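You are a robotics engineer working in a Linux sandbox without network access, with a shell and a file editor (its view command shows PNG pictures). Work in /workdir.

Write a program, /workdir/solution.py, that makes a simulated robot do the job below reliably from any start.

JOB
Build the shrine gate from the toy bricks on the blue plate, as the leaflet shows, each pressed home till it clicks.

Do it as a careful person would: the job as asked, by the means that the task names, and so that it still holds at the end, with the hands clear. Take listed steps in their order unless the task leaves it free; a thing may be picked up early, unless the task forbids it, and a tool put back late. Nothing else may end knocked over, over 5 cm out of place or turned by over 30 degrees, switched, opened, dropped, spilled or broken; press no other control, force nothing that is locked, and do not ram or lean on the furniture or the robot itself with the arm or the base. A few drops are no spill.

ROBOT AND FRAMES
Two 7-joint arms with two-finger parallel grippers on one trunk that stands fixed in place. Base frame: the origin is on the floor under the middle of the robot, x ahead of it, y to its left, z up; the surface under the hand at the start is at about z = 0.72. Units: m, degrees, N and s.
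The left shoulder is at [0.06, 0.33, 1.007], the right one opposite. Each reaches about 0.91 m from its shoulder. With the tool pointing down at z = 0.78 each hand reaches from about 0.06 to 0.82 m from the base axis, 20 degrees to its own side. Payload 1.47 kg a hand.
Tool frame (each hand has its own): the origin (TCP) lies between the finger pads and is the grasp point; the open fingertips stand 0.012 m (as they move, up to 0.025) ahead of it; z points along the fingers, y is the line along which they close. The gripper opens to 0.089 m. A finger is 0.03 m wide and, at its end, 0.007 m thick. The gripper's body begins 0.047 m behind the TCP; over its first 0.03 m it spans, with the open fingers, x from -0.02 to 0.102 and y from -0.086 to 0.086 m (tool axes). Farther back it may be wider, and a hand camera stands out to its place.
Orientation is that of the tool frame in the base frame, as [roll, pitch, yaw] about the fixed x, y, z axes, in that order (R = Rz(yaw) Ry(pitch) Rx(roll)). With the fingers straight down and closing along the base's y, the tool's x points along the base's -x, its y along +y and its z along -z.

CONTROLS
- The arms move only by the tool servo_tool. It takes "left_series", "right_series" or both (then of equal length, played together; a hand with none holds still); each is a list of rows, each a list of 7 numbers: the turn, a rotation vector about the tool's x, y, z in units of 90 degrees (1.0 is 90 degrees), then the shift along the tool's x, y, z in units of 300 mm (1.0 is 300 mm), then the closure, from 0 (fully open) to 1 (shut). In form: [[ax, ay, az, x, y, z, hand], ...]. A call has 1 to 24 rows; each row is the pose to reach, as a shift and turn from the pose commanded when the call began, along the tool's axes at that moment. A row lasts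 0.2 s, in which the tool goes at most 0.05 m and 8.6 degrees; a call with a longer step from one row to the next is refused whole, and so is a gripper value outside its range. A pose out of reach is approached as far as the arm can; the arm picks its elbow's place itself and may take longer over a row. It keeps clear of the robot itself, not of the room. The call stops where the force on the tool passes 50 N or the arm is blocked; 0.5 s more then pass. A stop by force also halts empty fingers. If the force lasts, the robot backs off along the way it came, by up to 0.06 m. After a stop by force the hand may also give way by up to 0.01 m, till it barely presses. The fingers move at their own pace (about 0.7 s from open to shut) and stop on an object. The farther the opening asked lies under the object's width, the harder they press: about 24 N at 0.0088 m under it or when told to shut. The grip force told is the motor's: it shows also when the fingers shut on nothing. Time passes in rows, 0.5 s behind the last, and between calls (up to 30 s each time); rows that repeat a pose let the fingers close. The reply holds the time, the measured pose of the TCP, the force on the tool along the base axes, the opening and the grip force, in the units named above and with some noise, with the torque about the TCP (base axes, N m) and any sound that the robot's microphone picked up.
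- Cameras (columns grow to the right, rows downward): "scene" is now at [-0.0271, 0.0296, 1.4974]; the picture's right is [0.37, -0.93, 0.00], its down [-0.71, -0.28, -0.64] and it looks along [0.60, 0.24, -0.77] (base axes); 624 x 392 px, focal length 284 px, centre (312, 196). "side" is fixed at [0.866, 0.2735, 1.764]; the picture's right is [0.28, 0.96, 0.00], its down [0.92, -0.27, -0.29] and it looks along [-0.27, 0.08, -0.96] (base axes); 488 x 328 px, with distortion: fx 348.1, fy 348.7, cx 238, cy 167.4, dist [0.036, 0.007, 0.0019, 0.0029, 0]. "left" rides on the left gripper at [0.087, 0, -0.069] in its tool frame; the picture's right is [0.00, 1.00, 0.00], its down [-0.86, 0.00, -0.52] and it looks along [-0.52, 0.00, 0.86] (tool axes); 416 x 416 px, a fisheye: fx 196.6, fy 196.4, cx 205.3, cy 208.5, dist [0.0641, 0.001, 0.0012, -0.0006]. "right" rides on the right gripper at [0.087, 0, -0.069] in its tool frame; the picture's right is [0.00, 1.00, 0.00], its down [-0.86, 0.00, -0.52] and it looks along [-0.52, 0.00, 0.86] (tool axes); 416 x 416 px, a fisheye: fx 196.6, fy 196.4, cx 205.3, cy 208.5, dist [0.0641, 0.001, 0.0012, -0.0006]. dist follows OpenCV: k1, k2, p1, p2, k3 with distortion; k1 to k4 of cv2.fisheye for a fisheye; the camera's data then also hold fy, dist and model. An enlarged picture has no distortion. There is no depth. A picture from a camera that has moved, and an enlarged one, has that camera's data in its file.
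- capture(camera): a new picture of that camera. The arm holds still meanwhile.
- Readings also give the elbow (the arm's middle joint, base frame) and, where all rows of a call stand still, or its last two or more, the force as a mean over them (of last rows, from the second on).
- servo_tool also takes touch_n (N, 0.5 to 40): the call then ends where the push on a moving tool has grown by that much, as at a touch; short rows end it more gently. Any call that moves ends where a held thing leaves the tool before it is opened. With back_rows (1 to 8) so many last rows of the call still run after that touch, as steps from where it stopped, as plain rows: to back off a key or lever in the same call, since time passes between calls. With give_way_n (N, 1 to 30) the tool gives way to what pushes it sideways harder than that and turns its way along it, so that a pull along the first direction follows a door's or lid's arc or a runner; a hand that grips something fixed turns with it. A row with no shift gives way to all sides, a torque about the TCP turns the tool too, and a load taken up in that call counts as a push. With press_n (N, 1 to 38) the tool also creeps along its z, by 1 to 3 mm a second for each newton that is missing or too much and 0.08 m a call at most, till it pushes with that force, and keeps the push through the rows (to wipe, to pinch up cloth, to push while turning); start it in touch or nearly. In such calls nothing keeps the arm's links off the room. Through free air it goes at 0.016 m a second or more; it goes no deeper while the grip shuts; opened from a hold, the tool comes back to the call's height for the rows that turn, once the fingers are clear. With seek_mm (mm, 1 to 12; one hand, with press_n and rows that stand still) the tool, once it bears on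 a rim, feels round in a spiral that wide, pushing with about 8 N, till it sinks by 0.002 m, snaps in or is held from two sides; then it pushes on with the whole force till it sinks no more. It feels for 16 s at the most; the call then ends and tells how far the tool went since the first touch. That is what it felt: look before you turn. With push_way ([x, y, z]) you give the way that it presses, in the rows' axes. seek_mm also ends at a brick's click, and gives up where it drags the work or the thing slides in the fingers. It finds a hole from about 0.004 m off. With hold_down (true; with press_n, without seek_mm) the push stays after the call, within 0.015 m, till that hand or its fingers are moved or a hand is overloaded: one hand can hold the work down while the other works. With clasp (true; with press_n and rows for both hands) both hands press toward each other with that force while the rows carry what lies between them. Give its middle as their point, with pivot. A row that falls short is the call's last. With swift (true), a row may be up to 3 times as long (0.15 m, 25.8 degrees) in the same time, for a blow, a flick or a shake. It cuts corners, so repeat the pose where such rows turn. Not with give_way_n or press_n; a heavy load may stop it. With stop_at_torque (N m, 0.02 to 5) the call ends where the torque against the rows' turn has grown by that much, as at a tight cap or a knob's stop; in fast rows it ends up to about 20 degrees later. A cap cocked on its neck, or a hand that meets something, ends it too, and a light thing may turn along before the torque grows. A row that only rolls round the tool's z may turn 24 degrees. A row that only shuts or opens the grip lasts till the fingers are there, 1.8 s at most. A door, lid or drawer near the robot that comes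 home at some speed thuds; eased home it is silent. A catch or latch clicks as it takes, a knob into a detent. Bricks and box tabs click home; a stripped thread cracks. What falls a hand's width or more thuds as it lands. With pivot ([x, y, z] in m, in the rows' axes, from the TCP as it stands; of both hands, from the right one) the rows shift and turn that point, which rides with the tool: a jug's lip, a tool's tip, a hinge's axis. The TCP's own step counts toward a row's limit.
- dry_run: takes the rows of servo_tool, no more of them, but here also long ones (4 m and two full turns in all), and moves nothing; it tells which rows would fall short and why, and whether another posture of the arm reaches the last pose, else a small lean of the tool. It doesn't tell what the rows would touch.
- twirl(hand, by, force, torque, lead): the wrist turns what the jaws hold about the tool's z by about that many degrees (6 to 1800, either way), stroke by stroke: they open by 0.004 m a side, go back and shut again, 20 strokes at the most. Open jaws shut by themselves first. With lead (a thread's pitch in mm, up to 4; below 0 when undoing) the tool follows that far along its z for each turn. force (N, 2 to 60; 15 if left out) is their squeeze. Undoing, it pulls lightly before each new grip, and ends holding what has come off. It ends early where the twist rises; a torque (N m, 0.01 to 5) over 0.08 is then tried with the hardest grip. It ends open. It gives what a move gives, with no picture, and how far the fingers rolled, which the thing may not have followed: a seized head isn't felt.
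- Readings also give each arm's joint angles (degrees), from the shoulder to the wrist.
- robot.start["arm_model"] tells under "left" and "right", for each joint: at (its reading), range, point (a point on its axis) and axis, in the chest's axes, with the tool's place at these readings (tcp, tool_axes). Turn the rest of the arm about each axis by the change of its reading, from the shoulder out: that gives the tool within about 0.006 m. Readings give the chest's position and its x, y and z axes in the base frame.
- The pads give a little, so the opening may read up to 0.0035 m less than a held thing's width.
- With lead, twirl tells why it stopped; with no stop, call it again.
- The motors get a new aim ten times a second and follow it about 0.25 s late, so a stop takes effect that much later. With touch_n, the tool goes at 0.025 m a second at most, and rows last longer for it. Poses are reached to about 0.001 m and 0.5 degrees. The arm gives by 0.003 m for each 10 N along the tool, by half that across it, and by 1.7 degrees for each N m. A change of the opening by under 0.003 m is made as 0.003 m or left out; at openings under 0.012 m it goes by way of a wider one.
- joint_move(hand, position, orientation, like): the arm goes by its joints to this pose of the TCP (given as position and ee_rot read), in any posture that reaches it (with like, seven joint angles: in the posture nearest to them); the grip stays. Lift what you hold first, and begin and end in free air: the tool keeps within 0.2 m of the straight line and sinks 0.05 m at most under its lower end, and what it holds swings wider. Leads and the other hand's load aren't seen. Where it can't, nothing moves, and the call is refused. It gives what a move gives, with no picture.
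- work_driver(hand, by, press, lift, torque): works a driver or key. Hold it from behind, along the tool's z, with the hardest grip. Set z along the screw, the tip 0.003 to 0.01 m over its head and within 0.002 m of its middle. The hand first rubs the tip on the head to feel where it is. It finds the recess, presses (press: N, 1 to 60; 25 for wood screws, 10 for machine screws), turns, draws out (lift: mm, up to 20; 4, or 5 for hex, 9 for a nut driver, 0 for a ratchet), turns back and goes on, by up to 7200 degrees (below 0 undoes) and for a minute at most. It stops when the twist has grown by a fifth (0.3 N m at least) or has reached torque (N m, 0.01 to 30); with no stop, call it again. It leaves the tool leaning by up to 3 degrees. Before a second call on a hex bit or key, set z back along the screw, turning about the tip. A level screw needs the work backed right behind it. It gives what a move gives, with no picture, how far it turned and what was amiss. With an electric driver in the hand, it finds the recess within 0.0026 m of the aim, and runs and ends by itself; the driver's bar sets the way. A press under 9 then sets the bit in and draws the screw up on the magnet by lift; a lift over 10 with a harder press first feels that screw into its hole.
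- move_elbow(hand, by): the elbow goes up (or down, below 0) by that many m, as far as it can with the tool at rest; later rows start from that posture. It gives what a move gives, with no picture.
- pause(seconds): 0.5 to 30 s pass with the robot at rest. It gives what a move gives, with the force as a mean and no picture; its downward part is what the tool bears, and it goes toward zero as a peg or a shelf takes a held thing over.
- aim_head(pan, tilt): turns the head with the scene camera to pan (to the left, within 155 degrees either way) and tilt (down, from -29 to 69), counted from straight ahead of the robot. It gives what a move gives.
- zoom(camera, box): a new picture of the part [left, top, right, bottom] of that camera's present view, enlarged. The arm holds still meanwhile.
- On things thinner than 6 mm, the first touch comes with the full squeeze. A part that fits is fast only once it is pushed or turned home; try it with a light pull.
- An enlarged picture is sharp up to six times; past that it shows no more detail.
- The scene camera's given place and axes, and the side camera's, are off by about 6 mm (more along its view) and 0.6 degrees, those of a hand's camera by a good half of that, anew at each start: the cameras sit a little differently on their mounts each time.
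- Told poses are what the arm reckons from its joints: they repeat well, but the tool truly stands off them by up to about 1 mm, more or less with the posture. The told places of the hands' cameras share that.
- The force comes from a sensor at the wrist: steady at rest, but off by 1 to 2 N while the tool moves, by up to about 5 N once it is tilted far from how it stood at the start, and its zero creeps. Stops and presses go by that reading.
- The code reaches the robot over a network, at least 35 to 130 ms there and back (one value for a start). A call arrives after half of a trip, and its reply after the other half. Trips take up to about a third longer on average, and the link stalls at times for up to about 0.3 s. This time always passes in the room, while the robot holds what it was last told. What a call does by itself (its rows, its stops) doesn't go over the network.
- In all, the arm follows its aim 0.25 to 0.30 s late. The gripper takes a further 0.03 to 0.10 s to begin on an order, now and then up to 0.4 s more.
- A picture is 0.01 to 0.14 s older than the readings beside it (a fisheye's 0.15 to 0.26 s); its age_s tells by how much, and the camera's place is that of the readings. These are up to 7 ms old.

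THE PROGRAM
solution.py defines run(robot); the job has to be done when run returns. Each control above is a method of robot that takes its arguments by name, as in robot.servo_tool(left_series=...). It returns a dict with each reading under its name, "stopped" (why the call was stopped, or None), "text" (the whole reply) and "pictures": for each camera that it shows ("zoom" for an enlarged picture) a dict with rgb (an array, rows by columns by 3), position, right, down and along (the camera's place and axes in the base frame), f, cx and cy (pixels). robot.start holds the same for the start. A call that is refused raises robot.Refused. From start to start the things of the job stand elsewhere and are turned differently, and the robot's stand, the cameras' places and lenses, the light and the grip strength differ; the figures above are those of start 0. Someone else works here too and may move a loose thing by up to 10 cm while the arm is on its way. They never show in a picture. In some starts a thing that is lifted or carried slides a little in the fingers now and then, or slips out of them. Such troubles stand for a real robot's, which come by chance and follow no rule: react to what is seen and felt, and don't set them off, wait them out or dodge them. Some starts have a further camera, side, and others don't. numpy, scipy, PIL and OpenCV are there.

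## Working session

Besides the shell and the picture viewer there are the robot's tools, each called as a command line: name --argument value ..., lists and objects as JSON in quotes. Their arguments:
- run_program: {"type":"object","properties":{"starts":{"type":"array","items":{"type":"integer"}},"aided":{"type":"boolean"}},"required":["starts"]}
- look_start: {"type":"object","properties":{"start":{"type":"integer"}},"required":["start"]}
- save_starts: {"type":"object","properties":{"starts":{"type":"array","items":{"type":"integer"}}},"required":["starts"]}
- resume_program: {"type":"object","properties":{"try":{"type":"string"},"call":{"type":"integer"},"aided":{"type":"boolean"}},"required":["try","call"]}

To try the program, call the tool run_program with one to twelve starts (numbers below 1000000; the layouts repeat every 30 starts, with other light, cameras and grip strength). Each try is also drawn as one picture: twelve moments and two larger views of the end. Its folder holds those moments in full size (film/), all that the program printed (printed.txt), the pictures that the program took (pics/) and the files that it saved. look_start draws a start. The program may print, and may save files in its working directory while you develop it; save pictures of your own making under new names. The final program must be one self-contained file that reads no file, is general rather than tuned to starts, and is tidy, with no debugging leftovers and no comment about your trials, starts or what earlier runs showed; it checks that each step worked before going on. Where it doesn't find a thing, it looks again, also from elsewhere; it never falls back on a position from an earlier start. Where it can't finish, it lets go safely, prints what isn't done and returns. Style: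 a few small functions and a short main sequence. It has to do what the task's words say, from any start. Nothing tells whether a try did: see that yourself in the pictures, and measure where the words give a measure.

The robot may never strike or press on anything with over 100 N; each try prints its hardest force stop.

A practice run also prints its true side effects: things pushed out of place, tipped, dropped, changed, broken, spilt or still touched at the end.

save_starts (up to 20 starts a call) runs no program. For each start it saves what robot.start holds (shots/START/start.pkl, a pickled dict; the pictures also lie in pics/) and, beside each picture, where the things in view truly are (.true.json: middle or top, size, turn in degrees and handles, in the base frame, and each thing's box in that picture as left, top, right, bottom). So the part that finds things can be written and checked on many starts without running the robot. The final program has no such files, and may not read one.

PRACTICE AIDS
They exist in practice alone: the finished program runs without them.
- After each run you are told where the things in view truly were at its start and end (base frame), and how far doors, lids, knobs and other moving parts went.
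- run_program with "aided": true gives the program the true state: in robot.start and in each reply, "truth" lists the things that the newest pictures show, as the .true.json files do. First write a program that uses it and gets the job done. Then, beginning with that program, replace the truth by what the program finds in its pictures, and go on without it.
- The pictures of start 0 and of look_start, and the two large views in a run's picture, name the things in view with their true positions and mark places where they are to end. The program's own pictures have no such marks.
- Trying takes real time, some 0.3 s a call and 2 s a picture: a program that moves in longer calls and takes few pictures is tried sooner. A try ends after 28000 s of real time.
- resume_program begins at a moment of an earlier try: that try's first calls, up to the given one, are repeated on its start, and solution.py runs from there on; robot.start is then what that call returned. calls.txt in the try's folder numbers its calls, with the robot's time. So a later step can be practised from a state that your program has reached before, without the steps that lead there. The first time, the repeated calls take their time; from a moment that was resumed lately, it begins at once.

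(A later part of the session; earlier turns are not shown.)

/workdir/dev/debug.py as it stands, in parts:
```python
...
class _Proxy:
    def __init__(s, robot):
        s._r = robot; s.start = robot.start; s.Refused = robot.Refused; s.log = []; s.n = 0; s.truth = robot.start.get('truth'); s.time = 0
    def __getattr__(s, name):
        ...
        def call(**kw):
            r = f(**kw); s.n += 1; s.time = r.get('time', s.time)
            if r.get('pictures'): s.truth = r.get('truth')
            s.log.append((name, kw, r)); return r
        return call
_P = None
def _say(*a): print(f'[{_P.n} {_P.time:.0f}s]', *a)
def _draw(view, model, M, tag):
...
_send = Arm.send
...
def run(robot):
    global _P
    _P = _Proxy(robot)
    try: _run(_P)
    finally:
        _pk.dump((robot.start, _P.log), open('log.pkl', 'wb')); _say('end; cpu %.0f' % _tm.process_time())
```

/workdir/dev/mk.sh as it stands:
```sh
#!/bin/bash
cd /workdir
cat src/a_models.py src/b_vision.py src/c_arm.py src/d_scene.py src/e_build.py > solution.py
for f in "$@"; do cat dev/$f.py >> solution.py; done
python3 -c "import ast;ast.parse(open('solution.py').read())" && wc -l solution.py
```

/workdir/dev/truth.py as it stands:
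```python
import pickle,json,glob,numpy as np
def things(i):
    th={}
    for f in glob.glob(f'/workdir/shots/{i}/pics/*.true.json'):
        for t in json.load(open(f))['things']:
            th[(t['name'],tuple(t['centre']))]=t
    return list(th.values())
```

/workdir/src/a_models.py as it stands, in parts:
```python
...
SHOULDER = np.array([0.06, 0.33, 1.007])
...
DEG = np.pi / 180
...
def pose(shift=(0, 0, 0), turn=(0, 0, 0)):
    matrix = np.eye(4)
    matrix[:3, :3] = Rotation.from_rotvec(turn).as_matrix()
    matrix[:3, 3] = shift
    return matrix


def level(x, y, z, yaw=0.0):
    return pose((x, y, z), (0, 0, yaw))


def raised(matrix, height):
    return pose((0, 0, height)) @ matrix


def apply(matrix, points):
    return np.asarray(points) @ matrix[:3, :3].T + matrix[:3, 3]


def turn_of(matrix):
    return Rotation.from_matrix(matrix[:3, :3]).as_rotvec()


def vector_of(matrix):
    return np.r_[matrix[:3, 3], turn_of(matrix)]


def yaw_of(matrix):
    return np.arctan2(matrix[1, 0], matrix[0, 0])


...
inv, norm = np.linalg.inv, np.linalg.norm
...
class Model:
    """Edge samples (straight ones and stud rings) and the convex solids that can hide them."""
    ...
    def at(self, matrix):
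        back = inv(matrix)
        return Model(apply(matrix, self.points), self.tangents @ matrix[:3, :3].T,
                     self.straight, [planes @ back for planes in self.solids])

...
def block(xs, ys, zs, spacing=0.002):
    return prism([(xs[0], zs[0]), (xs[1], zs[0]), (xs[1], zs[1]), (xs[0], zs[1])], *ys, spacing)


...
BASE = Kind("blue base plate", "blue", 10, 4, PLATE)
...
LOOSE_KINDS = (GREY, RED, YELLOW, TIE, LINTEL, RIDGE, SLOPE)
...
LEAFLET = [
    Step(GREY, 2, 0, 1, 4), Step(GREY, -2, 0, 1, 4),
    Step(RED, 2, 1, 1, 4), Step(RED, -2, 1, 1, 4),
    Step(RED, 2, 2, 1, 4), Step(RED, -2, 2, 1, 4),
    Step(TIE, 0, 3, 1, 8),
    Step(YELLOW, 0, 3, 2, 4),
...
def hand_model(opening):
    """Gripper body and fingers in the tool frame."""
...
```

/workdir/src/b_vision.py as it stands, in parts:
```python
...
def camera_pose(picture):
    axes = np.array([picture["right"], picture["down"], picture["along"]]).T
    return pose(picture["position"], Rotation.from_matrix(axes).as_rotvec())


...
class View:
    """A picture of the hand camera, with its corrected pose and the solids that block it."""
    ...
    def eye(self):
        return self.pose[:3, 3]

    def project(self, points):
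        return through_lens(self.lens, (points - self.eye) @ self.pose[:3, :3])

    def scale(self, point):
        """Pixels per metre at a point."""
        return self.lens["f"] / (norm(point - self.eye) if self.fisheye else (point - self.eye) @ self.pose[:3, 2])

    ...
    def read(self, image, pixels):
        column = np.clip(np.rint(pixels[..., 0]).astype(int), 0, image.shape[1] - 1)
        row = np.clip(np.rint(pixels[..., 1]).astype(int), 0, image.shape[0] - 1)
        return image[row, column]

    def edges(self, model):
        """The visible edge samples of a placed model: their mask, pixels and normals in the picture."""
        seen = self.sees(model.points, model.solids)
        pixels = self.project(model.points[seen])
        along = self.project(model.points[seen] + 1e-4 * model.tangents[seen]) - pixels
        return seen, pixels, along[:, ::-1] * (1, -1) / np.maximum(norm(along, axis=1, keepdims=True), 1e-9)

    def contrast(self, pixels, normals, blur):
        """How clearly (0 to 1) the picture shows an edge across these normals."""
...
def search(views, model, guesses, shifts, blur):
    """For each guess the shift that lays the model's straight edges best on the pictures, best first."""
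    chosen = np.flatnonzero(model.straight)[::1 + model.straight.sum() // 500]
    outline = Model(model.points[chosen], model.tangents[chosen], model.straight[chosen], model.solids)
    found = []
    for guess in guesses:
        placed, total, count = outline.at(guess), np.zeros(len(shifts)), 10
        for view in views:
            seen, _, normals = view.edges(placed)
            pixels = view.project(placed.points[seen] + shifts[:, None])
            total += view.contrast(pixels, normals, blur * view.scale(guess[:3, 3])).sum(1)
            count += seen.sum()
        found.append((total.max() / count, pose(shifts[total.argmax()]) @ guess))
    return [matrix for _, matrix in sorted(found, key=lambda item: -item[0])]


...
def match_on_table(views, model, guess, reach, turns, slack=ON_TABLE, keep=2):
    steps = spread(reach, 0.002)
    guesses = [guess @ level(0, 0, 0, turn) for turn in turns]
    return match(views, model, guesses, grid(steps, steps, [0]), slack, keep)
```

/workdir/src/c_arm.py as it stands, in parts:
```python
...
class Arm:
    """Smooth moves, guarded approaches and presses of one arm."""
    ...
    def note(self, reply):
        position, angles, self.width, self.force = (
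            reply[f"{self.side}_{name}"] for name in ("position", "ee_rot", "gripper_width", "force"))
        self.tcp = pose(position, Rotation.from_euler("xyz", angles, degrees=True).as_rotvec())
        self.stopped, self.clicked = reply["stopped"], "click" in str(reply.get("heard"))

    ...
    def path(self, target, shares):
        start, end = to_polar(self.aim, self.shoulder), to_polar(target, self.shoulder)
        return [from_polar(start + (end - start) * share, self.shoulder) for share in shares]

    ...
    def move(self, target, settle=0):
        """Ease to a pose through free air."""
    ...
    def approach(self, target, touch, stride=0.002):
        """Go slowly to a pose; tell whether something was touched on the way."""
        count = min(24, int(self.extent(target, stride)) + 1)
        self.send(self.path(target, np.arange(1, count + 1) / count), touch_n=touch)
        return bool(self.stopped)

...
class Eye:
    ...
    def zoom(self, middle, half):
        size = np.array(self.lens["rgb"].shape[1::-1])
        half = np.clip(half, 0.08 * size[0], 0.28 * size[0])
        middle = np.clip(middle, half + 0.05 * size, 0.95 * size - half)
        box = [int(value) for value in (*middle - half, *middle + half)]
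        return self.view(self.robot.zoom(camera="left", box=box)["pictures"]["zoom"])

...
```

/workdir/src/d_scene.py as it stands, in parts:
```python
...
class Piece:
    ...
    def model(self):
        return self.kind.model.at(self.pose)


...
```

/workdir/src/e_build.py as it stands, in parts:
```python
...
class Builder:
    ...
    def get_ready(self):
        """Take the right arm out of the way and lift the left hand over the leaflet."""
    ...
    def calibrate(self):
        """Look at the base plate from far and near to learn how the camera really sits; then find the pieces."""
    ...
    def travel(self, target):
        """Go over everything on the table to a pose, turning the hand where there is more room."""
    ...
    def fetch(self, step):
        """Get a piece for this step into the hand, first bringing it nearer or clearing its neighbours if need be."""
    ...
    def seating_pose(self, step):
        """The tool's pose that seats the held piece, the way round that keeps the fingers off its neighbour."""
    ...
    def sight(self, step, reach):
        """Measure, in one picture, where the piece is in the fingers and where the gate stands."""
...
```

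```bash
cd /workdir; grep -v '^time' runs/011_start0/printed.txt | head -8 | cut -c1-200; python3 - <<'E'
import pickle
st,log=pickle.load(open('runs/011_start0/log.pkl','rb'))
for n,k,r in log[:3]: print(r['stopped'],r['left_elbow'],r['left_moment'])
st,log=pickle.load(open('runs/010_start0/log.pkl','rb'))
for i,(n,k,r) in enumerate(log[:45]):
    if 'left_elbow' in r: print(i+1,n,r['time'],len(k.get('left_series',[])),r['left_elbow'],r['left_joint angles'])
E
```

```text
[1 77s]     {'touch_n': 2} z=0.7618 d [-0.  -0.2  5.5] F [0.1, 0.1, -0.1] w 0.0317 stopped in row 6 (left hand): the force on th 
[1 77s] touch [ 0.  -0.2 -4. ] rot [ 0.  0. -0.]
[2 80s]     {'touch_n': 20} z=0.7609 d [10.14  0.62 29.1 ] F [0.3, 0.0, -0.3] w 0.0317 stopped in row 12 (left hand): the force on t 
[2 80s] ramp [-0.3 -0.7 -4.9] rot [ 0.15  0.16 -0.4 ]
[3 84s]     {'touch_n': 20} z=0.7573 d [ 9.44  1.91 26.4 ] F [-0.2, -0.1, 0.6] w 0.0317 stopped in row 15 (left hand): the force on t click
[3 84s] ramp 0.35 [-1.3  0.1 -8.5] rot [-0.02 -0.22 -0.4 ]
[4 87s]     {'touch_n': 20} z=0.7573 d [ 7.16 -0.6  30.  ] F [-0.4, -0.1, 1.0] w 0.0317 stopped in row 12 (left hand): the force on t 
[4 87s] ramp 0.25 [-1.6 -1.3 -8.5] rot [-0.06 -0.13 -0.4 ]
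stopped in row 6 (left hand): the force on the tool changed by as much as was asked; the commanded pose now lies on the row's line, as far along as the tool got [0.299, 0.3861, 1.176] [-0.01, 0.02, 0.01]
stopped in row 12 (left hand): the force on the tool changed by as much as was asked; the commanded pose now lies on the row's line, as far along as the tool got [0.299, 0.3849, 1.1751] [0.01, 0.03, 0.0]
stopped in row 15 (left hand): the force on the tool changed by as much as was asked; the commanded pose now lies on the row's line, as far along as the tool got [0.299, 0.3861, 1.1749] [0.06, -0.01, 0.0]
1 servo_tool 1.8 0 [0.009, 0.263, 1.2932] [-43.8, -26.0, 14.4, 125.2, 6.4, 80.2, 148.1]
2 servo_tool 4.7 0 [0.009, 0.263, 1.2932] [-43.8, -26.0, 14.4, 125.2, 6.4, 80.2, 148.1]
3 servo_tool 7.5 0 [0.009, 0.263, 1.2932] [-43.8, -26.0, 14.4, 125.2, 6.4, 80.2, 148.1]
4 servo_tool 8.7 3 [0.0121, 0.266, 1.2939] [-43.9, -25.3, 13.9, 118.7, 6.0, 86.0, 148.4]
5 servo_tool 12.5 16 [0.1529, 0.367, 1.2871] [-31.7, 9.8, 19.2, 83.6, -3.2, 87.3, 92.3]
6 servo_tool 16.9 19 [0.149, 0.385, 1.2858] [-41.0, 10.8, 18.7, 97.5, -4.1, 60.2, 2.7]
9 servo_tool 20.3 13 [0.1649, 0.356, 1.2839] [-29.2, 12.0, 32.4, 97.4, -8.0, 60.6, 5.3]
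12 servo_tool 23.6 13 [0.17, 0.32, 1.283] [-12.8, 13.1, 41.2, 97.6, -10.6, 60.6, 6.7]
15 servo_tool 30.2 17 [0.2831, 0.4159, 1.1839] [-28.5, 45.1, 36.1, 79.7, -27.4, 63.9, -54.9]
16 move_elbow 31.4 0 [0.2851, 0.3679, 1.1989] [-12.5, 40.0, 12.7, 80.5, -9.1, 60.5, -65.1]
17 servo_tool 32.8 4 [0.2851, 0.3679, 1.1989] [-12.5, 40.0, 12.7, 80.5, -9.2, 60.5, -65.0]
19 servo_tool 36.5 15 [0.2868, 0.343, 1.2001] [-3.1, 39.5, -0.3, 80.2, 0.2, 60.4, -0.4]
20 servo_tool 40.7 17 [0.2881, 0.318, 1.1978] [6.1, 40.1, -13.1, 80.3, 9.8, 60.6, 64.4]
21 move_elbow 41.6 0 [0.2881, 0.318, 1.1978] [6.1, 40.1, -13.1, 80.3, 9.8, 60.6, 64.4]
22 servo_tool 43.0 4 [0.2881, 0.318, 1.1978] [6.1, 40.1, -13.1, 80.3, 9.8, 60.6, 64.4]
24 servo_tool 55.5 12 [0.2558, 0.3721, 1.227] [-10.7, 32.1, -4.9, 96.7, 3.1, 51.4, -0.7]
25 servo_tool 57.3 6 [0.2259, 0.392, 1.2461] [-17.6, 26.5, -9.1, 110.4, 5.8, 43.4, -2.4]
26 servo_tool 58.7 4 [0.228, 0.3922, 1.2451] [-17.7, 26.8, -9.1, 110.4, 5.9, 43.1, -2.4]
28 servo_tool 59.9 2 [0.2359, 0.396, 1.238] [-18.0, 29.1, -8.7, 110.9, 6.4, 40.4, -2.9]
29 servo_tool 62.1 8 [0.2489, 0.4009, 1.226] [-18.4, 32.6, -8.1, 111.0, 7.2, 36.8, -3.5]
30 servo_tool 63.3 1 [0.2489, 0.4009, 1.226] [-18.4, 32.6, -8.2, 111.0, 7.2, 36.8, -3.4]
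31 servo_tool 64.5 3 [0.2269, 0.392, 1.2451] [-17.7, 26.7, -9.1, 110.5, 5.9, 43.1, -2.5]
32 servo_tool 66.3 6 [0.26, 0.3759, 1.223] [-11.6, 33.4, -5.3, 99.0, 3.8, 47.9, -0.8]
33 servo_tool 70.9 20 [0.288, 0.383, 1.191] [-15.9, 41.9, 12.7, 85.5, -10.2, 54.0, -70.4]
35 servo_tool 72.2 2 [0.2929, 0.3852, 1.1839] [-16.0, 43.6, 12.7, 85.9, -10.2, 51.8, -70.5]
36 servo_tool 73.8 5 [0.2968, 0.3851, 1.178] [-15.8, 45.0, 12.2, 86.8, -10.7, 49.0, -69.7]
38 servo_tool 75.2 3 [0.298, 0.3861, 1.1779] [-15.8, 45.1, 12.2, 86.8, -10.7, 48.9, -69.7]
39 servo_tool 77.2 10 [0.3002, 0.3862, 1.1741] [-15.8, 45.9, 12.3, 86.1, -10.7, 49.4, -70.3]
40 servo_tool 79.8 10 [0.3031, 0.3849, 1.1701] [-15.2, 46.9, 11.9, 85.0, -11.1, 49.4, -69.8]
41 servo_tool 82.0 8 [0.3009, 0.385, 1.1731] [-15.4, 46.1, 11.9, 86.2, -10.9, 49.5, -69.6]
42 servo_tool 83.0 1 [0.2998, 0.385, 1.1739] [-15.5, 46.0, 12.0, 86.5, -10.9, 49.3, -69.6]
43 servo_tool 84.4 4 [0.2859, 0.382, 1.1931] [-15.9, 41.3, 12.8, 85.6, -9.9, 54.8, -70.1]
45 servo_tool 89.0 18 [0.299, 0.207, 1.1339] [25.7, 54.6, 7.4, 62.3, -7.0, 63.7, 3.8]
```

```bash
cd /workdir; python3 - <<'E'
s=open('src/b_vision.py').read()
s=s.replace('''    """For each guess the shift that lays the model's straight edges best on the pictures, best first."""
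    chosen = np.flatnonzero(model.straight)[::1 + model.straight.sum() // 500]
    outline = Model(model.points[chosen], model.tangents[chosen], model.straight[chosen], model.solids)
    found = []
    for guess in guesses:
        placed, total, count = outline.at(guess), np.zeros(len(shifts)), 10
        for view in views:
            seen, _, normals = view.edges(placed)
            pixels = view.project(placed.points[seen] + shifts[:, None])
            total += view.contrast(pixels, normals, blur * view.scale(guess[:3, 3])).sum(1)
            count += seen.sum()
''','''    """For each guess the shift that lays the model's edges best on the pictures, best first."""
    found = []
    for guess in guesses:
        placed, total, count = model.at(guess), np.zeros(len(shifts)), 10
        for view in views:
            seen, _, normals = view.edges(placed)
            some = np.arange(seen.sum())[::1 + seen.sum() // 400]
            weights = np.where(model.straight[seen][some], 1, 0.3)
            pixels = view.project(placed.points[seen][some] + shifts[:, None])
            total += view.contrast(pixels, normals[some], blur * view.scale(guess[:3, 3])) @ weights
            count += weights.sum()
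''')
open('src/b_vision.py','w').write(s)
s=open('dev/debug.py').read()
s=s.replace("s.log.append((name, kw, r)); return r","s.log.append((name, kw, r)); s.states.append(_state()); return r").replace("s.log = [];","s.log = []; s.states = [];")
s=s.replace("_P = None\n","""_P = None; _B = None
_KINDS = [BASE, *LOOSE_KINDS]
def _state():
    b = _B
    if b is None or not hasattr(b, 'eye'): return None
    pc = lambda p: p and (_KINDS.index(p.kind), p.pose.copy())
    return dict(base=b.scene.base, built=len(b.scene.built), loose=[pc(p) for p in b.scene.loose], room=b.scene.room, held=pc(b.held), mount=b.eye.mount, closure=b.arm.closure)
_init = Builder.__init__
def _dinit(s, robot):
    global _B
    _B = s; _init(s, robot)
Builder.__init__ = _dinit
def _resume(robot, folder, call, state_at=None):
    start, log, states = _pk.load(open(f'/workdir/{folder}/log.pkl', 'rb'))
    now = robot.start; robot.start = start; b = Builder(robot)
    b.arm.note(now if 'left_position' in now else [r for _, _, r in log[:call] if 'left_position' in r][-1]); b.arm.aim = b.arm.tcp
    st = states[(state_at or call) - 1]; pc = lambda p: p and Piece(_KINDS[p[0]], p[1])
    b.scene.base, b.scene.built, b.scene.loose, b.scene.room = st['base'], LEAFLET[:st['built']], [pc(p) for p in st['loose']], st['room']
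    b.held, b.eye.mount, b.arm.closure = pc(st['held']), st['mount'], st['closure']
    robot.log, robot.states, robot.n = log[:call], states[:call], call
    return b
""")
s=s.replace("(robot.start, _P.log)","(_P.start, _P.log, _P.states)")
open('dev/debug.py','w').write(s)
E
cat > dev/exp.py <<'E'

def _run(robot):
    b=Builder(robot);b.get_ready();b.calibrate();step=LEAFLET[0];b.fetch(step);arm=b.arm
    b.travel(raised(b.seating_pose(step),0.045));b.sight(step,0.008)
    out=lambda: np.r_[arm.tcp[:2,3]-SHOULDER[:2],0]/norm(arm.tcp[:2,3]-SHOULDER[:2])
    rng=np.random.default_rng(0)
    arm.move(raised(b.seating_pose(step),0.008),settle=1);b.sight(step,0.002)
    def off(): return vector_of(inv(b.scene.base@step.seat)@arm.tcp@b.held.pose@level(0,0,0,round(yaw_of(inv(arm.tcp@b.held.pose)@b.scene.base)/(np.pi/2))*np.pi/2))*_U
    for k in range(30):
        tool=pose(b.scene.base[:3,:3]@np.r_[rng.uniform(-1.1,1.1,2)*1e-3,0])@b.seating_pose(step)
        arm.move(raised(tool,0.0065))
        arm.approach(raised(tool,0),touch=1,stride=0.0005);o1=off();b0=b.scene.base
        a=raised(tool,arm.tcp[2,3]-tool[2,3]);arm.aim=a
        way=np.array([0,0,-1])-0.35*out();res=[]
        for d in (0.004,0.008):
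            arm.aim=a if d==0.004 else last
            last=pose(way*d)@a
            _send(arm,[pose(way*(d-0.004+0.001*i))@a for i in (1,2,3,4,4)]);res.append(f'F{np.array(arm.force)} o{off()[:3]}')
        arm.aim=last;_send(arm,[a,a]);arm.aim=a
        arm.move(raised(tool,0.008),settle=1);b.sight(step,0.002)
        print('RES',o1,*res,'plate',(vector_of(inv(b0)@b.scene.base)*_U)[[0,1,5]],arm.clicked)
E
dev/mk.sh debug exp
```

```text
1012 solution.py
```

run_program --starts '[0]' --aided true

```text
start 0: the program crashed; ended at 99 s after 57 calls; force stops 0; side effects: gate is still touched; picture: runs/012_start0/film.png
truly, at the start (base frame, m): blue base plate middle [0.696, 0.366, 0.725], turned 110.0 degrees; grey two-by-two brick middle [0.549, 0.57, 0.732], turned -62.0 degrees; grey two-by-two brick middle [0.653, -0.012, 0.732], turned -119.0 degrees; red two-by-two brick middle [0.557, 0.437, 0.732], turned -73.0 degrees; red two-by-two brick middle [0.61, 0.609, 0.732], turned -119.0 degrees; red two-by-two brick middle [0.602, 0.275, 0.732], turned -95.0 degrees; red two-by-two brick middle [0.483, 0.258, 0.732], turned -110.0 degrees; red two-by-eight building plate middle [0.463, 0.069, 0.725], turned -79.0 degrees; yellow two-by-two brick middle [0.517, 0.516, 0.732], turned -93.0 degrees; red two-by-two brick middle [0.705, 0.507, 0.732], turned -84.0 degrees; red two-by-two brick middle [0.646, 0.521, 0.732], turned 101.0 degrees; red two-by-eight brick middle [0.698, 0.097, 0.732], turned 76.0 degrees; black two-by-four brick middle [0.626, 0.199, 0.732], turned -108.0 degrees; black two-by-three sloped brick middle [0.7, 0.21, 0.732], turned -64.0 degrees; black two-by-three sloped brick middle [0.698, 0.567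, 0.732], turned 86.0 degrees; leaflet middle [0.378, 0.575, 0.853], turned 91.0 degrees
truly, at the end (base frame, m): blue base plate middle [0.695, 0.366, 0.73], turned 110.0 degrees; grey two-by-two brick middle [0.684, 0.396, 0.746], turned -160.0 degrees; grey two-by-two brick middle [0.653, -0.012, 0.732], turned -119.0 degrees; red two-by-two brick middle [0.557, 0.437, 0.732], turned -73.0 degrees; red two-by-two brick middle [0.61, 0.609, 0.732], turned -119.0 degrees; red two-by-two brick middle [0.602, 0.275, 0.732], turned -95.0 degrees; red two-by-two brick middle [0.483, 0.258, 0.732], turned -110.0 degrees; red two-by-eight building plate middle [0.463, 0.069, 0.725], turned -79.0 degrees; yellow two-by-two brick middle [0.517, 0.516, 0.732], turned -93.0 degrees; red two-by-two brick middle [0.705, 0.507, 0.732], turned -84.0 degrees; red two-by-two brick middle [0.646, 0.521, 0.732], turned 101.0 degrees; red two-by-eight brick middle [0.698, 0.097, 0.732], turned 76.0 degrees; black two-by-four brick middle [0.626, 0.199, 0.732], turned -108.0 degrees; black two-by-three sloped brick middle [0.7, 0.21, 0.732], turned -64.0 degrees; black two-by-three sloped brick middle [0.698, 0.567, 0.732], turned 86.0 degrees; leaflet middle [0.378, 0.575, 0.853], turned 91.0 degrees
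) [] cpu 6.6
[23 43s] PICK grey 2x2 brick [548.99 570.55] polar [544.95  26.19 750.76   0.89   0.    -0.02]
[29 62s]     {'touch_n': 4} z=0.7507 d [-0.02 -0.71  0.02] F [0.3, 0.0, -0.1] w 0.042  
[30 63s]     {} z=0.7508 d [-0.01 -0.23  0.11] F [0.1, -0.1, -0.1] w 0.0317  
[31 65s] pick moved [-0.04  0.9  -0.07  0.02  0.    0.43] w 0.0317 ['0.84'] cpu 0.1
[34 71s] sight held [ 0.09  0.31 -0.03  0.01 -0.09  0.04] base [ 0.26  0.37 -0.06  0.   -0.   -0.  ] z 0.7200 seat z 0.7571 ['0.73', '0.96'] cpu 0.2
[36 73s] sight held [-0.01  0.13 -0.06  0.01 -0.05  0.01] base [-0.   -0.35 -0.07  0.   -0.   -0.  ] z 0.7199 seat z 0.7570 ['0.76', '0.88'] cpu 0.1
[38 76s]     {'touch_n': 1} z=0.7614 d [-0.2   0.27  4.36] F [-0.1, -0.1, 0.1] w 0.0317 stopped in row 7 (left hand): the force on th 
[43 81s] sight held [ 0.01  0.02 -0.03  0.01 -0.01 -0.01] base [ 0.37  0.54 -0.13  0.    0.    0.01] z 0.7198 seat z 0.7570 ['0.76', '0.89'] cpu 0.1
RES [ 0.71 -0.44  4.36 -0.06 -0.18  0.05] F[-1.2  0.1  5.8] o[ 0.62 -0.58  4.26] F[-1.3  0.9 10.5] o[ 0.64 -0.5   4.36] plate [0.37 0.54 0.01] False
[45 84s]     {'touch_n': 1} z=0.7615 d [-0.24  0.67  4.55] F [0.2, 0.0, 0.1] w 0.0317 stopped in row 7 (left hand): the force on th 
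[50 90s] sight held [ 0.03  0.04 -0.06  0.01  0.01 -0.06] base [-0.36 -0.32  0.11 -0.   -0.02 -0.03] z 0.7199 seat z 0.7571 ['0.75', '0.83'] cpu 0.1
RES [-0.47 -1.11  4.55 -0.07  0.31  0.03] F[-1.   0.2  5.8] o[-0.51 -1.13  4.55] F[-2.7  0.4 11.1] o[-0.49 -1.27  4.45] plate [-0.36 -0.32 -0.03] False
[52 93s]     {'touch_n': 1} z=0.7606 d [0.38 0.12 3.48] F [-0.1, -0.1, 0.2] w 0.0317 stopped in row 8 (left hand): the force on th 
[57 99s] sight FAILED the base plate is not where it was seen ['0.75', '0.43']
[57 99s] end; cpu 14
Traceback (most recent call last):
  File "solution.py", line 989, in run
    try: _run(_P)
         ~~~~^^^^
  File "solution.py", line 1011, in _run
    arm.move(raised(tool,0.008),settle=1);b.sight(step,0.002)
                                          ~~~~~~~^^^^^^^^^^^^
  File "solution.py", line 967, in g
    try: r = f(s, *a, **k)
             ~^^^^^^^^^^^^
  File "solution.py", line 845, in sight
    raise Setback("the base plate is not where it was seen")
<run_path>.Setback: the base plate is not where it was seen
```

```bash
cd /workdir; grep RES runs/012_start0/printed.txt | cut -c1-200
```

```text
RES [ 0.71 -0.44  4.36 -0.06 -0.18  0.05] F[-1.2  0.1  5.8] o[ 0.62 -0.58  4.26] F[-1.3  0.9 10.5] o[ 0.64 -0.5   4.36] plate [0.37 0.54 0.01] False
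RES [-0.47 -1.11  4.55 -0.07  0.31  0.03] F[-1.   0.2  5.8] o[-0.51 -1.13  4.55] F[-2.7  0.4 11.1] o[-0.49 -1.27  4.45] plate [-0.36 -0.32 -0.03] False
```

```bash
cd /workdir; cat > dev/t5.py <<'E'
import sys;sys.path.insert(0,'dev')
from t3 import *
U=np.array([1e3]*3+[1/DEG]*3)
st,log=pickle.load(open('runs/010_start0/log.pkl','rb'))
T=lambda r:pose(r['left_position'],Rotation.from_euler('xyz',r['left_ee_rot'],degrees=True).as_rotvec())
on=inv(T(st))@camera_pose(st['pictures']['left']);print(vector_of(on)*U)
for i,(n,k,r) in enumerate(log):
    if 'left_position' in r: last=r;rows=len(k.get('left_series',[]))
    elif r.get('pictures'):
        p=list(r['pictures'].values())[0];t=camera_pose(p)@inv(on)
        print(i+1,n,rows,(t[:3,3]-T(last)[:3,3])*1e3,turn_of(t@inv(T(last)))/DEG,p['age_s'])
E
python3 dev/t5.py
```

```text
[ 86.4    0.15 -69.6  -24.36 -24.46  87.59]
7 capture 19 [ 0.63  0.36 -0.28] [-0.02 -0.02  0.  ] 0.223
8 zoom 19 [ 0.63  0.36 -0.28] [-0.02 -0.02  0.  ] 0.226
10 capture 13 [ 0.62  0.54 -0.27] [-0.12 -0.01  0.04] 0.231
11 zoom 13 [ 0.62  0.64 -0.27] [-0.12 -0.01  0.04] 0.221
13 capture 13 [ 0.64 -0.15 -0.2 ] [-0.08  0.02  0.05] 0.216
14 zoom 13 [ 0.64 -0.05 -0.21] [-0.08  0.02  0.06] 0.229
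18 zoom 4 [ 0.15  0.21 -0.48] [-0.03  0.11  0.  ] 0.21
23 zoom 4 [ 0.26  0.55 -0.07] [-0.06 -0.    0.03] 0.208
27 zoom 4 [ 0.37  0.28 -0.  ] [-0.1  -0.01  0.06] 0.219
34 zoom 20 [ 0.29  0.25 -0.36] [-0.1   0.07  0.05] 0.21
37 zoom 5 [ 0.28 -0.16 -0.05] [-0.05  0.05  0.05] 0.228
44 zoom 4 [ 0.8 -0.1 -0.4] [-0.04  0.1   0.02] 0.21
47 zoom 4 [ 0.62 -0.   -0.31] [-0.04  0.01  0.1 ] 0.199
53 zoom 17 [ 0.13 -0.18 -0.05] [-0.08  0.01  0.03] 0.217
62 capture 21 [ 0.36  0.15 -0.14] [-0.11 -0.03  0.04] 0.204
63 zoom 21 [ 0.36  0.14 -0.14] [-0.11 -0.03  0.04] 0.218
65 capture 13 [ 0.41 -0.02 -0.26] [-0.12  0.03  0.03] 0.213
66 zoom 13 [ 0.41 -0.02 -0.16] [-0.12  0.03  0.04] 0.226
68 capture 13 [0.57 0.11 0.07] [-0.09  0.03  0.04] 0.221
69 zoom 13 [0.57 0.1  0.07] [-0.09  0.03  0.05] 0.211
72 zoom 4 [ 0.31  0.26 -0.05] [-0.07 -0.07  0.01] 0.215
78 zoom 20 [ 0.24  0.26 -0.2 ] [-0.02 -0.04  0.08] 0.201
81 zoom 5 [ 0.22  0.47 -0.08] [ 0.04 -0.03  0.03] 0.212
89 zoom 5 [ 0.11  0.58 -0.36] [ 0.03 -0.05  0.04] 0.204
96 zoom 4 [-0.08  0.46 -0.17] [ 0.   -0.06  0.06] 0.22
100 zoom 4 [ 0.37  0.37 -0.09] [-0.09 -0.02  0.09] 0.202
108 zoom 19 [ 0.37 -0.2  -0.31] [-0.06  0.03  0.07] 0.201
111 zoom 5 [ 0.43  0.19 -0.19] [-0.05  0.04  0.09] 0.209
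118 zoom 4 [ 0.31  0.02 -0.36] [-0.09  0.08  0.07] 0.215
121 zoom 4 [ 0.62  0.22 -0.07] [-0.04 -0.03  0.02] 0.213
```

```bash
cd /workdir; cat > dev/exp.py <<'E'

def _run(robot):
    arm=Arm(robot,'left');arm.closure=1;T0=arm.tcp.copy()
    def rd(): return np.r_[(arm.tcp[:3,3]-T0[:3,3])*1e3,turn_of(arm.tcp@inv(T0))/DEG]
    def pic():
        p=robot.zoom(camera='left',box=[150,190,266,306])['pictures']['zoom'];return np.array(p['position'])*1e3
    c0=pic()
    for k in range(5):
        arm.note(robot.pause(seconds=0.5));print('pause',rd(),pic()-c0)
    def row(d,n=1):
        v=T0[:3,:3].T@np.array(d)/0.3
        arm.note(robot.servo_tool(left_series=[[0,0,0,*map(float,v*(i+1)/n),1] for i in range(n)]))
    for k in range(4):
        row([0,0,0]);print('zero',rd(),pic()-c0)
    for name,d in (('y',[0,.0002,0]),('x',[.0002,0,0]),('z',[0,0,.0004])):
        o=[]
        for k in range(14):
            row(d);o.append(rd())
        print(name);print(np.array(o).T)
E
dev/mk.sh debug exp
```

```text
1010 solution.py
```

resume_program --try "runs/010_start0" --call 38

```text
start 0: the program ran to its end; ended at 118 s after 61 calls; force stops 0; side effects: gate is still touched; picture: runs/013_start0/film.png
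truly, at the start (base frame, m): blue base plate middle [0.696, 0.366, 0.725], turned 110.0 degrees; grey two-by-two brick middle [0.549, 0.57, 0.732], turned -62.0 degrees; grey two-by-two brick middle [0.653, -0.012, 0.732], turned -119.0 degrees; red two-by-two brick middle [0.557, 0.437, 0.732], turned -73.0 degrees; red two-by-two brick middle [0.61, 0.609, 0.732], turned -119.0 degrees; red two-by-two brick middle [0.602, 0.275, 0.732], turned -95.0 degrees; red two-by-two brick middle [0.483, 0.258, 0.732], turned -110.0 degrees; red two-by-eight building plate middle [0.463, 0.069, 0.725], turned -79.0 degrees; yellow two-by-two brick middle [0.517, 0.516, 0.732], turned -93.0 degrees; red two-by-two brick middle [0.705, 0.507, 0.732], turned -84.0 degrees; red two-by-two brick middle [0.646, 0.521, 0.732], turned 101.0 degrees; red two-by-eight brick middle [0.698, 0.097, 0.732], turned 76.0 degrees; black two-by-four brick middle [0.626, 0.199, 0.732], turned -108.0 degrees; black two-by-three sloped brick middle [0.7, 0.21, 0.732], turned -64.0 degrees; black two-by-three sloped brick middle [0.698, 0.567, 0.732], turned 86.0 degrees; leaflet middle [0.378, 0.575, 0.853], turned 91.0 degrees
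truly, at the end (base frame, m): blue base plate middle [0.696, 0.366, 0.725], turned 110.0 degrees; grey two-by-two brick middle [0.689, 0.398, 0.751], turned -160.0 degrees; grey two-by-two brick middle [0.653, -0.012, 0.732], turned -119.0 degrees; red two-by-two brick middle [0.557, 0.437, 0.732], turned -73.0 degrees; red two-by-two brick middle [0.61, 0.609, 0.732], turned -119.0 degrees; red two-by-two brick middle [0.602, 0.275, 0.732], turned -95.0 degrees; red two-by-two brick middle [0.483, 0.258, 0.732], turned -110.0 degrees; red two-by-eight building plate middle [0.463, 0.069, 0.725], turned -79.0 degrees; yellow two-by-two brick middle [0.517, 0.516, 0.732], turned -93.0 degrees; red two-by-two brick middle [0.705, 0.507, 0.732], turned -84.0 degrees; red two-by-two brick middle [0.646, 0.521, 0.732], turned 101.0 degrees; red two-by-eight brick middle [0.698, 0.097, 0.732], turned 76.0 degrees; black two-by-four brick middle [0.626, 0.199, 0.732], turned -108.0 degrees; black two-by-three sloped brick middle [0.7, 0.21, 0.732], turned -64.0 degrees; black two-by-three sloped brick middle [0.698, 0.567, 0.732], turned 86.0 degrees; leaflet middle [0.378, 0.575, 0.853], turned 91.0 degrees
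pause [ 0.   0.1  0.   0.   0.  -0. ] [0. 0. 0.]
pause [ 0.  0.  0.  0.  0. -0.] [0. 0. 0.]
pause [ 0.  0.  0.  0.  0. -0.] [0. 0. 0.]
pause [ 0.  0.  0.  0.  0. -0.] [0. 0. 0.]
pause [ 0.  0.  0.  0.  0. -0.] [0. 0. 0.]
zero [ 0.  0.  0.  0.  0. -0.] [0. 0. 0.]
zero [ 0.  0.  0.  0.  0. -0.] [0. 0. 0.]
zero [ 0.   0.1  0.   0.   0.  -0. ] [0. 0. 0.]
zero [ 0.   0.1  0.   0.   0.  -0. ] [0. 0. 0.]
y
[[ 0.   0.   0.   0.  -0.3 -0.3  0.2  0.2  0.2  0.1  0.1  0.1  0.1  0.1]
 [ 0.   0.   0.   0.1  0.7  0.5  1.   1.   1.   2.1  2.   2.   2.   2. ]
 [ 0.   0.   0.   0.   0.   0.  -0.2  0.   0.  -0.2 -0.2 -0.2 -0.2 -0.2]
 [ 0.   0.   0.   0.   0.   0.   0.   0.   0.   0.   0.   0.   0.   0. ]
 [ 0.   0.   0.   0.   0.   0.   0.   0.   0.   0.   0.   0.   0.   0. ]
 [-0.  -0.  -0.  -0.  -0.  -0.  -0.  -0.  -0.  -0.  -0.  -0.  -0.  -0. ]]
x
[[ 0.1  0.9  1.   1.   1.   2.   2.   2.   2.   2.   3.4  3.1  3.2  3.2]
 [ 2.   2.6  2.6  2.6  2.6  2.7  2.6  2.6  2.6  2.6  2.   2.   2.1  2. ]
 [-0.2 -0.2 -0.1 -0.1 -0.1 -0.2 -0.3 -0.2 -0.2 -0.2  0.  -0.4 -0.4 -0.4]
 [ 0.   0.   0.   0.   0.   0.   0.   0.   0.   0.   0.   0.   0.   0. ]
 [ 0.   0.   0.   0.   0.   0.   0.   0.   0.   0.   0.   0.   0.   0. ]
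 [-0.  -0.  -0.  -0.  -0.  -0.  -0.  -0.  -0.  -0.  -0.  -0.  -0.  -0. ]]
z
[[ 3.2  3.2  3.1  3.1  3.1  3.1  3.1  3.2  3.2  3.2  3.2  3.2  3.3  3.3]
 [ 2.   2.   2.   2.1  1.9  1.9  1.9  2.2  2.2  1.9  1.9  1.9  2.1  2.1]
 [-0.4 -0.4  0.9  0.8  1.9  1.9  1.9  2.7  2.6  3.8  3.7  3.7  4.7  4.6]
 [ 0.   0.   0.   0.   0.   0.   0.   0.   0.   0.   0.   0.   0.   0. ]
 [ 0.   0.   0.   0.   0.   0.   0.   0.   0.   0.   0.   0.   0.   0. ]
 [-0.  -0.  -0.  -0.  -0.  -0.  -0.  -0.  -0.  -0.  -0.  -0.  -0.  -0. ]]
[61 118s] end; cpu 1
```

```bash
cd /workdir; head -18 runs/013_start0/printed.txt | cut -c1-200
```

```text
pause [ 0.   0.1  0.   0.   0.  -0. ] [0. 0. 0.]
pause [ 0.  0.  0.  0.  0. -0.] [0. 0. 0.]
pause [ 0.  0.  0.  0.  0. -0.] [0. 0. 0.]
pause [ 0.  0.  0.  0.  0. -0.] [0. 0. 0.]
pause [ 0.  0.  0.  0.  0. -0.] [0. 0. 0.]
zero [ 0.  0.  0.  0.  0. -0.] [0. 0. 0.]
zero [ 0.  0.  0.  0.  0. -0.] [0. 0. 0.]
zero [ 0.   0.1  0.   0.   0.  -0. ] [0. 0. 0.]
zero [ 0.   0.1  0.   0.   0.  -0. ] [0. 0. 0.]
y
[[ 0.   0.   0.   0.  -0.3 -0.3  0.2  0.2  0.2  0.1  0.1  0.1  0.1  0.1]
 [ 0.   0.   0.   0.1  0.7  0.5  1.   1.   1.   2.1  2.   2.   2.   2. ]
 [ 0.   0.   0.   0.   0.   0.  -0.2  0.   0.  -0.2 -0.2 -0.2 -0.2 -0.2]
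 [ 0.   0.   0.   0.   0.   0.   0.   0.   0.   0.   0.   0.   0.   0. ]
 [ 0.   0.   0.   0.   0.   0.   0.   0.   0.   0.   0.   0.   0.   0. ]
 [-0.  -0.  -0.  -0.  -0.  -0.  -0.  -0.  -0.  -0.  -0.  -0.  -0.  -0. ]]
x
[[ 0.1  0.9  1.   1.   1.   2.   2.   2.   2.   2.   3.4  3.1  3.2  3.2]
```

```bash
cd /workdir; cat > dev/exp.py <<'E'

def _run(robot):
    arm=Arm(robot,'left');arm.closure=1;T0=arm.tcp.copy();out=[]
    rng=np.random.default_rng(1);cmd=T0.copy()
    for k in range(40):
        t=pose(np.r_[rng.uniform(-1.5,1.5,2)*1e-3,rng.uniform(0,0.003)])@T0
        if k>=22: t=t@pose(turn=rng.uniform(-.8,.8,3)*DEG)
        d=inv(cmd)@t;cmd=t
        arm.note(robot.servo_tool(left_series=[[*map(float,turn_of(d)/(np.pi/2)),*map(float,d[:3,3]/0.3),1]]))
        p=robot.zoom(camera='left',box=[130,120,286,276])['pictures']['zoom']
        out.append((t,arm.tcp,p,_P.log[-2][2]))
    _pk.dump(out,open('q.pkl','wb'))
E
dev/mk.sh debug exp
```

```text
1003 solution.py
```

resume_program --try "runs/010_start0" --call 38

```text
start 0: the program ran to its end; ended at 110 s after 80 calls; force stops 0; side effects: gate is still touched; picture: runs/014_start0/film.png
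truly, at the start (base frame, m): blue base plate middle [0.696, 0.366, 0.725], turned 110.0 degrees; grey two-by-two brick middle [0.549, 0.57, 0.732], turned -62.0 degrees; grey two-by-two brick middle [0.653, -0.012, 0.732], turned -119.0 degrees; red two-by-two brick middle [0.557, 0.437, 0.732], turned -73.0 degrees; red two-by-two brick middle [0.61, 0.609, 0.732], turned -119.0 degrees; red two-by-two brick middle [0.602, 0.275, 0.732], turned -95.0 degrees; red two-by-two brick middle [0.483, 0.258, 0.732], turned -110.0 degrees; red two-by-eight building plate middle [0.463, 0.069, 0.725], turned -79.0 degrees; yellow two-by-two brick middle [0.517, 0.516, 0.732], turned -93.0 degrees; red two-by-two brick middle [0.705, 0.507, 0.732], turned -84.0 degrees; red two-by-two brick middle [0.646, 0.521, 0.732], turned 101.0 degrees; red two-by-eight brick middle [0.698, 0.097, 0.732], turned 76.0 degrees; black two-by-four brick middle [0.626, 0.199, 0.732], turned -108.0 degrees; black two-by-three sloped brick middle [0.7, 0.21, 0.732], turned -64.0 degrees; black two-by-three sloped brick middle [0.698, 0.567, 0.732], turned 86.0 degrees; leaflet middle [0.378, 0.575, 0.853], turned 91.0 degrees
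truly, at the end (base frame, m): blue base plate middle [0.696, 0.366, 0.725], turned 110.0 degrees; grey two-by-two brick middle [0.684, 0.397, 0.748], turned -160.0 degrees; grey two-by-two brick middle [0.653, -0.012, 0.732], turned -119.0 degrees; red two-by-two brick middle [0.557, 0.437, 0.732], turned -73.0 degrees; red two-by-two brick middle [0.61, 0.609, 0.732], turned -119.0 degrees; red two-by-two brick middle [0.602, 0.275, 0.732], turned -95.0 degrees; red two-by-two brick middle [0.483, 0.258, 0.732], turned -110.0 degrees; red two-by-eight building plate middle [0.463, 0.069, 0.725], turned -79.0 degrees; yellow two-by-two brick middle [0.517, 0.516, 0.732], turned -93.0 degrees; red two-by-two brick middle [0.705, 0.507, 0.732], turned -84.0 degrees; red two-by-two brick middle [0.646, 0.521, 0.732], turned 101.0 degrees; red two-by-eight brick middle [0.698, 0.097, 0.732], turned 76.0 degrees; black two-by-four brick middle [0.626, 0.199, 0.732], turned -108.0 degrees; black two-by-three sloped brick middle [0.7, 0.21, 0.732], turned -64.0 degrees; black two-by-three sloped brick middle [0.698, 0.567, 0.732], turned 86.0 degrees; leaflet middle [0.378, 0.575, 0.853], turned 91.0 degrees
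[80 110s] end; cpu 1
```

```bash
cd /workdir; cat > dev/t5.py <<'E'
import sys;sys.path.insert(0,'dev')
from t3 import *
U=np.array([1e3]*3+[1/DEG]*3)
out=pickle.load(open('runs/014_start0/q.pkl','rb'))
mount=pose(np.array([-1.6,-.54,1.2])/1e3,np.array([-.27,.18,.04])*DEG)
on=np.mean([vector_of(inv(t)@camera_pose(p)) for _,t,p,_ in out],0);on=pose(on[:3],on[3:]);print(vector_of(on)*U)
base=level(.6956,.367,.72,110*DEG);R=[]
for c,t,p,r in out:
    v=View(p,mount,(hand_model(.0317)+block((-.017,.017),(-.017,.017),(.006,.033))).at(t).solids)
    q,B=match_on_table([v],BASE.model,base,0.002,[0],(0.01, 0.01, 0.0002, 0.03 * DEG, 0.03 * DEG, 10 * DEG),1)
    tp=v.told@inv(on);e=Rotation.from_matrix(c[:3,:3]).as_euler('xyz',degrees=True)
    print(c[:3,3]*1e3%10,t[:3,3]*1e3%10,(tp[:3,3]-t[:3,3])*1e3,(apply(B,[.032,0,0])-apply(base,[.032,0,0]))*1e3,e,r['left_ee_rot'])
E
python3 dev/t5.py
```

```text
[ 86.55  -0.34 -69.4  -24.4  -24.36  87.57]
[4.84 8.35 6.23] [4.2 7.9 5.8] [ 0.11 -0.11 -0.21] [ 0.06 -0.43 -0.17] [-179.8   -0.6  -69.6] [-179.8, -0.6, -69.6]
[6.15 6.44 7.07] [5.8 5.7 6.6] [0.02 0.32 0.22] [ 0.13 -0.32  0.14] [-179.8   -0.6  -69.6] [-179.8, -0.6, -69.6]
[5.78 6.73 7.45] [6.  6.  6.8] [-0.07  0.22  0.11] [ 0.01 -0.39 -0.04] [-179.8   -0.6  -69.6] [-179.8, -0.6, -69.6]
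[3.38 7.76 7.41] [3.4 7.6 7.1] [-0.05 -0.09 -0.11] [-0.29 -0.5  -0.25] [-179.8   -0.6  -69.6] [-179.7, -0.6, -69.6]
[4.29 7.87 6.71] [4.5 7.6 6.6] [-0.1   0.09  0.08] [ 0.25 -0.46 -0.11] [-179.8   -0.6  -69.6] [-179.8, -0.6, -69.6]
[4.66 5.9  7.01] [4.9 5.7 6.7] [ 0.11  0.01 -0.2 ] [ 0.13 -0.24 -0.23] [-179.8   -0.6  -69.6] [-179.8, -0.6, -69.6]
[3.91 6.29 8.05] [4.  5.3 7.8] [0.15 0.11 0.09] [ 0.06 -0.4  -0.2 ] [-179.8   -0.6  -69.6] [-179.8, -0.6, -69.6]
[4.14 6.96 8.74] [4.6 6.8 8.7] [0.04 0.01 0.19] [0.96 0.09 0.98] [-179.8   -0.6  -69.6] [-179.7, -0.6, -69.6]
[6.18 7.67 7.42] [6.2 7.3 7.1] [ 0.26  0.01 -0.17] [ 0.56 -0.29  0.22] [-179.8   -0.6  -69.6] [-179.8, -0.6, -69.6]
[4.13 5.98 8.71] [4.3 5.3 8.3] [-0.12  0.03 -0.1 ] [-0.08 -0.47 -0.07] [-179.8   -0.6  -69.6] [-179.8, -0.6, -69.6]
[4.85 5.85 7.67] [5.3 5.7 7.1] [-0.09  0.11 -0.09] [ 0.37 -0.33  0.21] [-179.8   -0.6  -69.6] [-179.8, -0.6, -69.6]
[5.63 7.34 8.55] [5.5 7.3 8. ] [ 0.2  -0.11 -0.01] [-0.01 -0.3  -0.43] [-179.8   -0.6  -69.6] [-179.8, -0.6, -69.6]
[3.42 7.09 7.18] [4.  6.4 7.3] [-0.05  0.01 -0.  ] [-0.01 -0.2   0.03] [-179.8   -0.6  -69.6] [-179.7, -0.6, -69.6]
[3.49 7.42 8.36] [3.7 7.4 8.2] [ 0.02 -0.11  0.08] [ 0.26 -0.5  -0.08] [-179.8   -0.6  -69.6] [-179.8, -0.6, -69.6]
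[5.08 6.28 8.32] [5.1 5.8 8.1] [ 0.03 -0.19 -0.1 ] [ 0.13 -0.24  0.04] [-179.8   -0.6  -69.6] [-179.8, -0.6, -69.6]
[4.83 7.03 8.06] [5.  6.7 7.9] [-0.18  0.1   0.1 ] [ 0.03 -0.21 -0.13] [-179.8   -0.6  -69.6] [-179.8, -0.6, -69.6]
[3.74 7.96 7.85] [3.6 7.5 6.9] [-0.08 -0.31  0.38] [-0.86 -0.84  0.11] [-179.8   -0.6  -69.6] [-179.8, -0.6, -69.6]
[5.66 6.07 8.21] [5.5 5.4 7.2] [-0.2   0.01  0.21] [ 0.11 -0.26  0.11] [-179.8   -0.6  -69.6] [-179.8, -0.6, -69.6]
[3.87 5.74 8.37] [3.7 4.8 7.8] [ 0.36  0.21 -0.12] [-0.56 -0.61 -1.07] [-179.8   -0.6  -69.6] [-179.8, -0.6, -69.6]
[5.88 8.13 7.22] [6.1 7.1 6.3] [0.29 0.22 0.32] [ 0.68 -0.11  0.64] [-179.8   -0.6  -69.6] [-179.8, -0.6, -69.6]
[4.12 5.52 7.74] [4.3 5.4 7.3] [-0.38  0.01  0.  ] [-0.7  -0.41 -0.06] [-179.8   -0.6  -69.6] [-179.8, -0.6, -69.6]
[5.46 8.01 6.65] [5.6 8.2 6.4] [-0.34 -0.11 -0.09] [0.1  0.59 0.13] [-179.8   -0.6  -69.6] [-179.8, -0.6, -69.6]
[3.95 7.42 8.22] [4.  6.6 8.1] [-0.42  0.27 -0.05] [-0.91 -0.64 -0.34] [-179.06   -0.04  -69.57] [-179.3, 0.2, -69.8]
[5.98 6.77 7.57] [6.2 6.2 7.8] [ 0.11 -0.13 -0.16] [ 0.79 -0.48  0.67] [179.45  -0.88 -70.27] [179.5, -0.7, -70.6]
[5.78 8.16 7.78] [6.6 7.4 7.4] [-0.1  -0.24  0.06] [ 0.03 -0.83 -0.24] [179.79  -1.03 -69.14] [179.5, -0.7, -69.6]
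[5.79 5.69 8.28] [6.1 5.6 8.3] [ 0.11 -0.16 -0.14] [ 0.07  1.02 -0.15] [179.66  -0.4  -69.31] [179.5, -0.1, -69.6]
[5.37 6.04 6.99] [4.9 5.5 6.2] [ 0.28  0.24 -0.07] [ 0.07 -0.17 -0.26] [179.41  -0.22 -69.48] [179.5, -0.1, -69.6]
[3.62 7.4  6.94] [3.4 7.1 6.3] [-0.44 -0.3   0.07] [-0.33 -0.53  0.01] [-179.44   -0.85  -69.49] [-179.5, -0.6, -69.6]
[5.9  7.4  8.23] [6.4 6.8 8.1] [-0.09 -0.06 -0.18] [ 0.46 -0.49  0.5 ] [179.94  -0.67 -69.11] [179.7, -0.6, -69.6]
[6.29 6.23 6.57] [6.6 6.1 6.7] [ 0.12 -0.15 -0.01] [ 0.28 -0.57 -0.1 ] [179.52  -0.21 -70.02] [179.2, -0.1, -70.1]
[5.39 5.89 6.93] [5.1 5.4 6.4] [ 0.34  0.02 -0.03] [ 0.08 -0.37 -0.18] [-179.93   -0.86  -69.53] [179.7, -0.6, -70.1]
[5.06 8.02 7.98] [5.3 7.7 7.4] [-0.11  0.04  0.17] [ 0.56 -0.07 -0.03] [179.98  -0.52 -69.39] [179.7, -0.6, -69.6]
[3.63 6.11 6.65] [3.6 5.7 6.4] [ 0.3   0.11 -0.06] [ 0.26 -0.5   0.11] [179.9   -0.3  -69.72] [179.7, -0.1, -70.1]
[6.22 7.82 8.17] [6.4 6.9 7.4] [0.02 0.21 0.29] [ 0.   -0.24  0.15] [-179.38   -0.75  -70.27] [-179.8, -0.6, -70.6]
[5.37 7.   6.03] [5.3 7.4 5.7] [ 0.26 -0.55 -0.16] [ 0.18 -0.6  -0.29] [-179.82   -0.14  -69.01] [-179.8, -0.1, -69.6]
[4.82 7.86 6.69] [5.3 7.7 7.1] [-0.18 -0.08 -0.22] [-0.11 -1.19 -0.05] [-179.38   -0.65  -69.04] [-179.8, -0.7, -69.1]
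[6.19 6.7  6.69] [5.8 5.9 6.8] [-0.02  0.24 -0.07] [-0.   -0.46 -0.03] [-179.24    0.    -69.97] [-179.3, 0.1, -70.3]
[3.86 6.68 6.5 ] [3.4 5.8 6.9] [-0.01  0.01 -0.16] [ 0.01 -0.74 -0.04] [-179.25   -0.42  -70.36] [-179.3, -0.4, -70.9]
[5.18 7.58 7.36] [5.3 6.7 6.8] [-0.03 -0.05 -0.19] [ 0.85 -0.41  0.3 ] [179.9   -0.43 -70.31] [179.7, -0.4, -70.8]
[3.9  8.46 8.07] [3.6 7.5 7.7] [-0.05  0.15  0.32] [ 0.2  -0.16  0.31] [179.97  -0.83 -69.41] [179.7, -0.4, -69.8]
```

```bash
cd /workdir; cat > dev/exp.py <<'E'

def _run(robot):
    arm=Arm(robot,'left');arm.closure=1;T0=arm.tcp.copy();out=[]
    rng=np.random.default_rng(1);cmd=T0.copy()
    for k in range(60):
        t=pose(np.r_[rng.uniform(-1.5,1.5,2)*1e-3,rng.uniform(0,0.003)+0.006*(k%2)*(k>=30)])@T0
        d=inv(cmd)@t;cmd=t
        arm.note(robot.servo_tool(left_series=[[*map(float,turn_of(d)/(np.pi/2)),*map(float,d[:3,3]/0.3),1]]*6))
        out.append((t,arm.tcp))
    _pk.dump(out,open('q.pkl','wb'))
E
dev/mk.sh debug exp
```

```text
1001 solution.py
```

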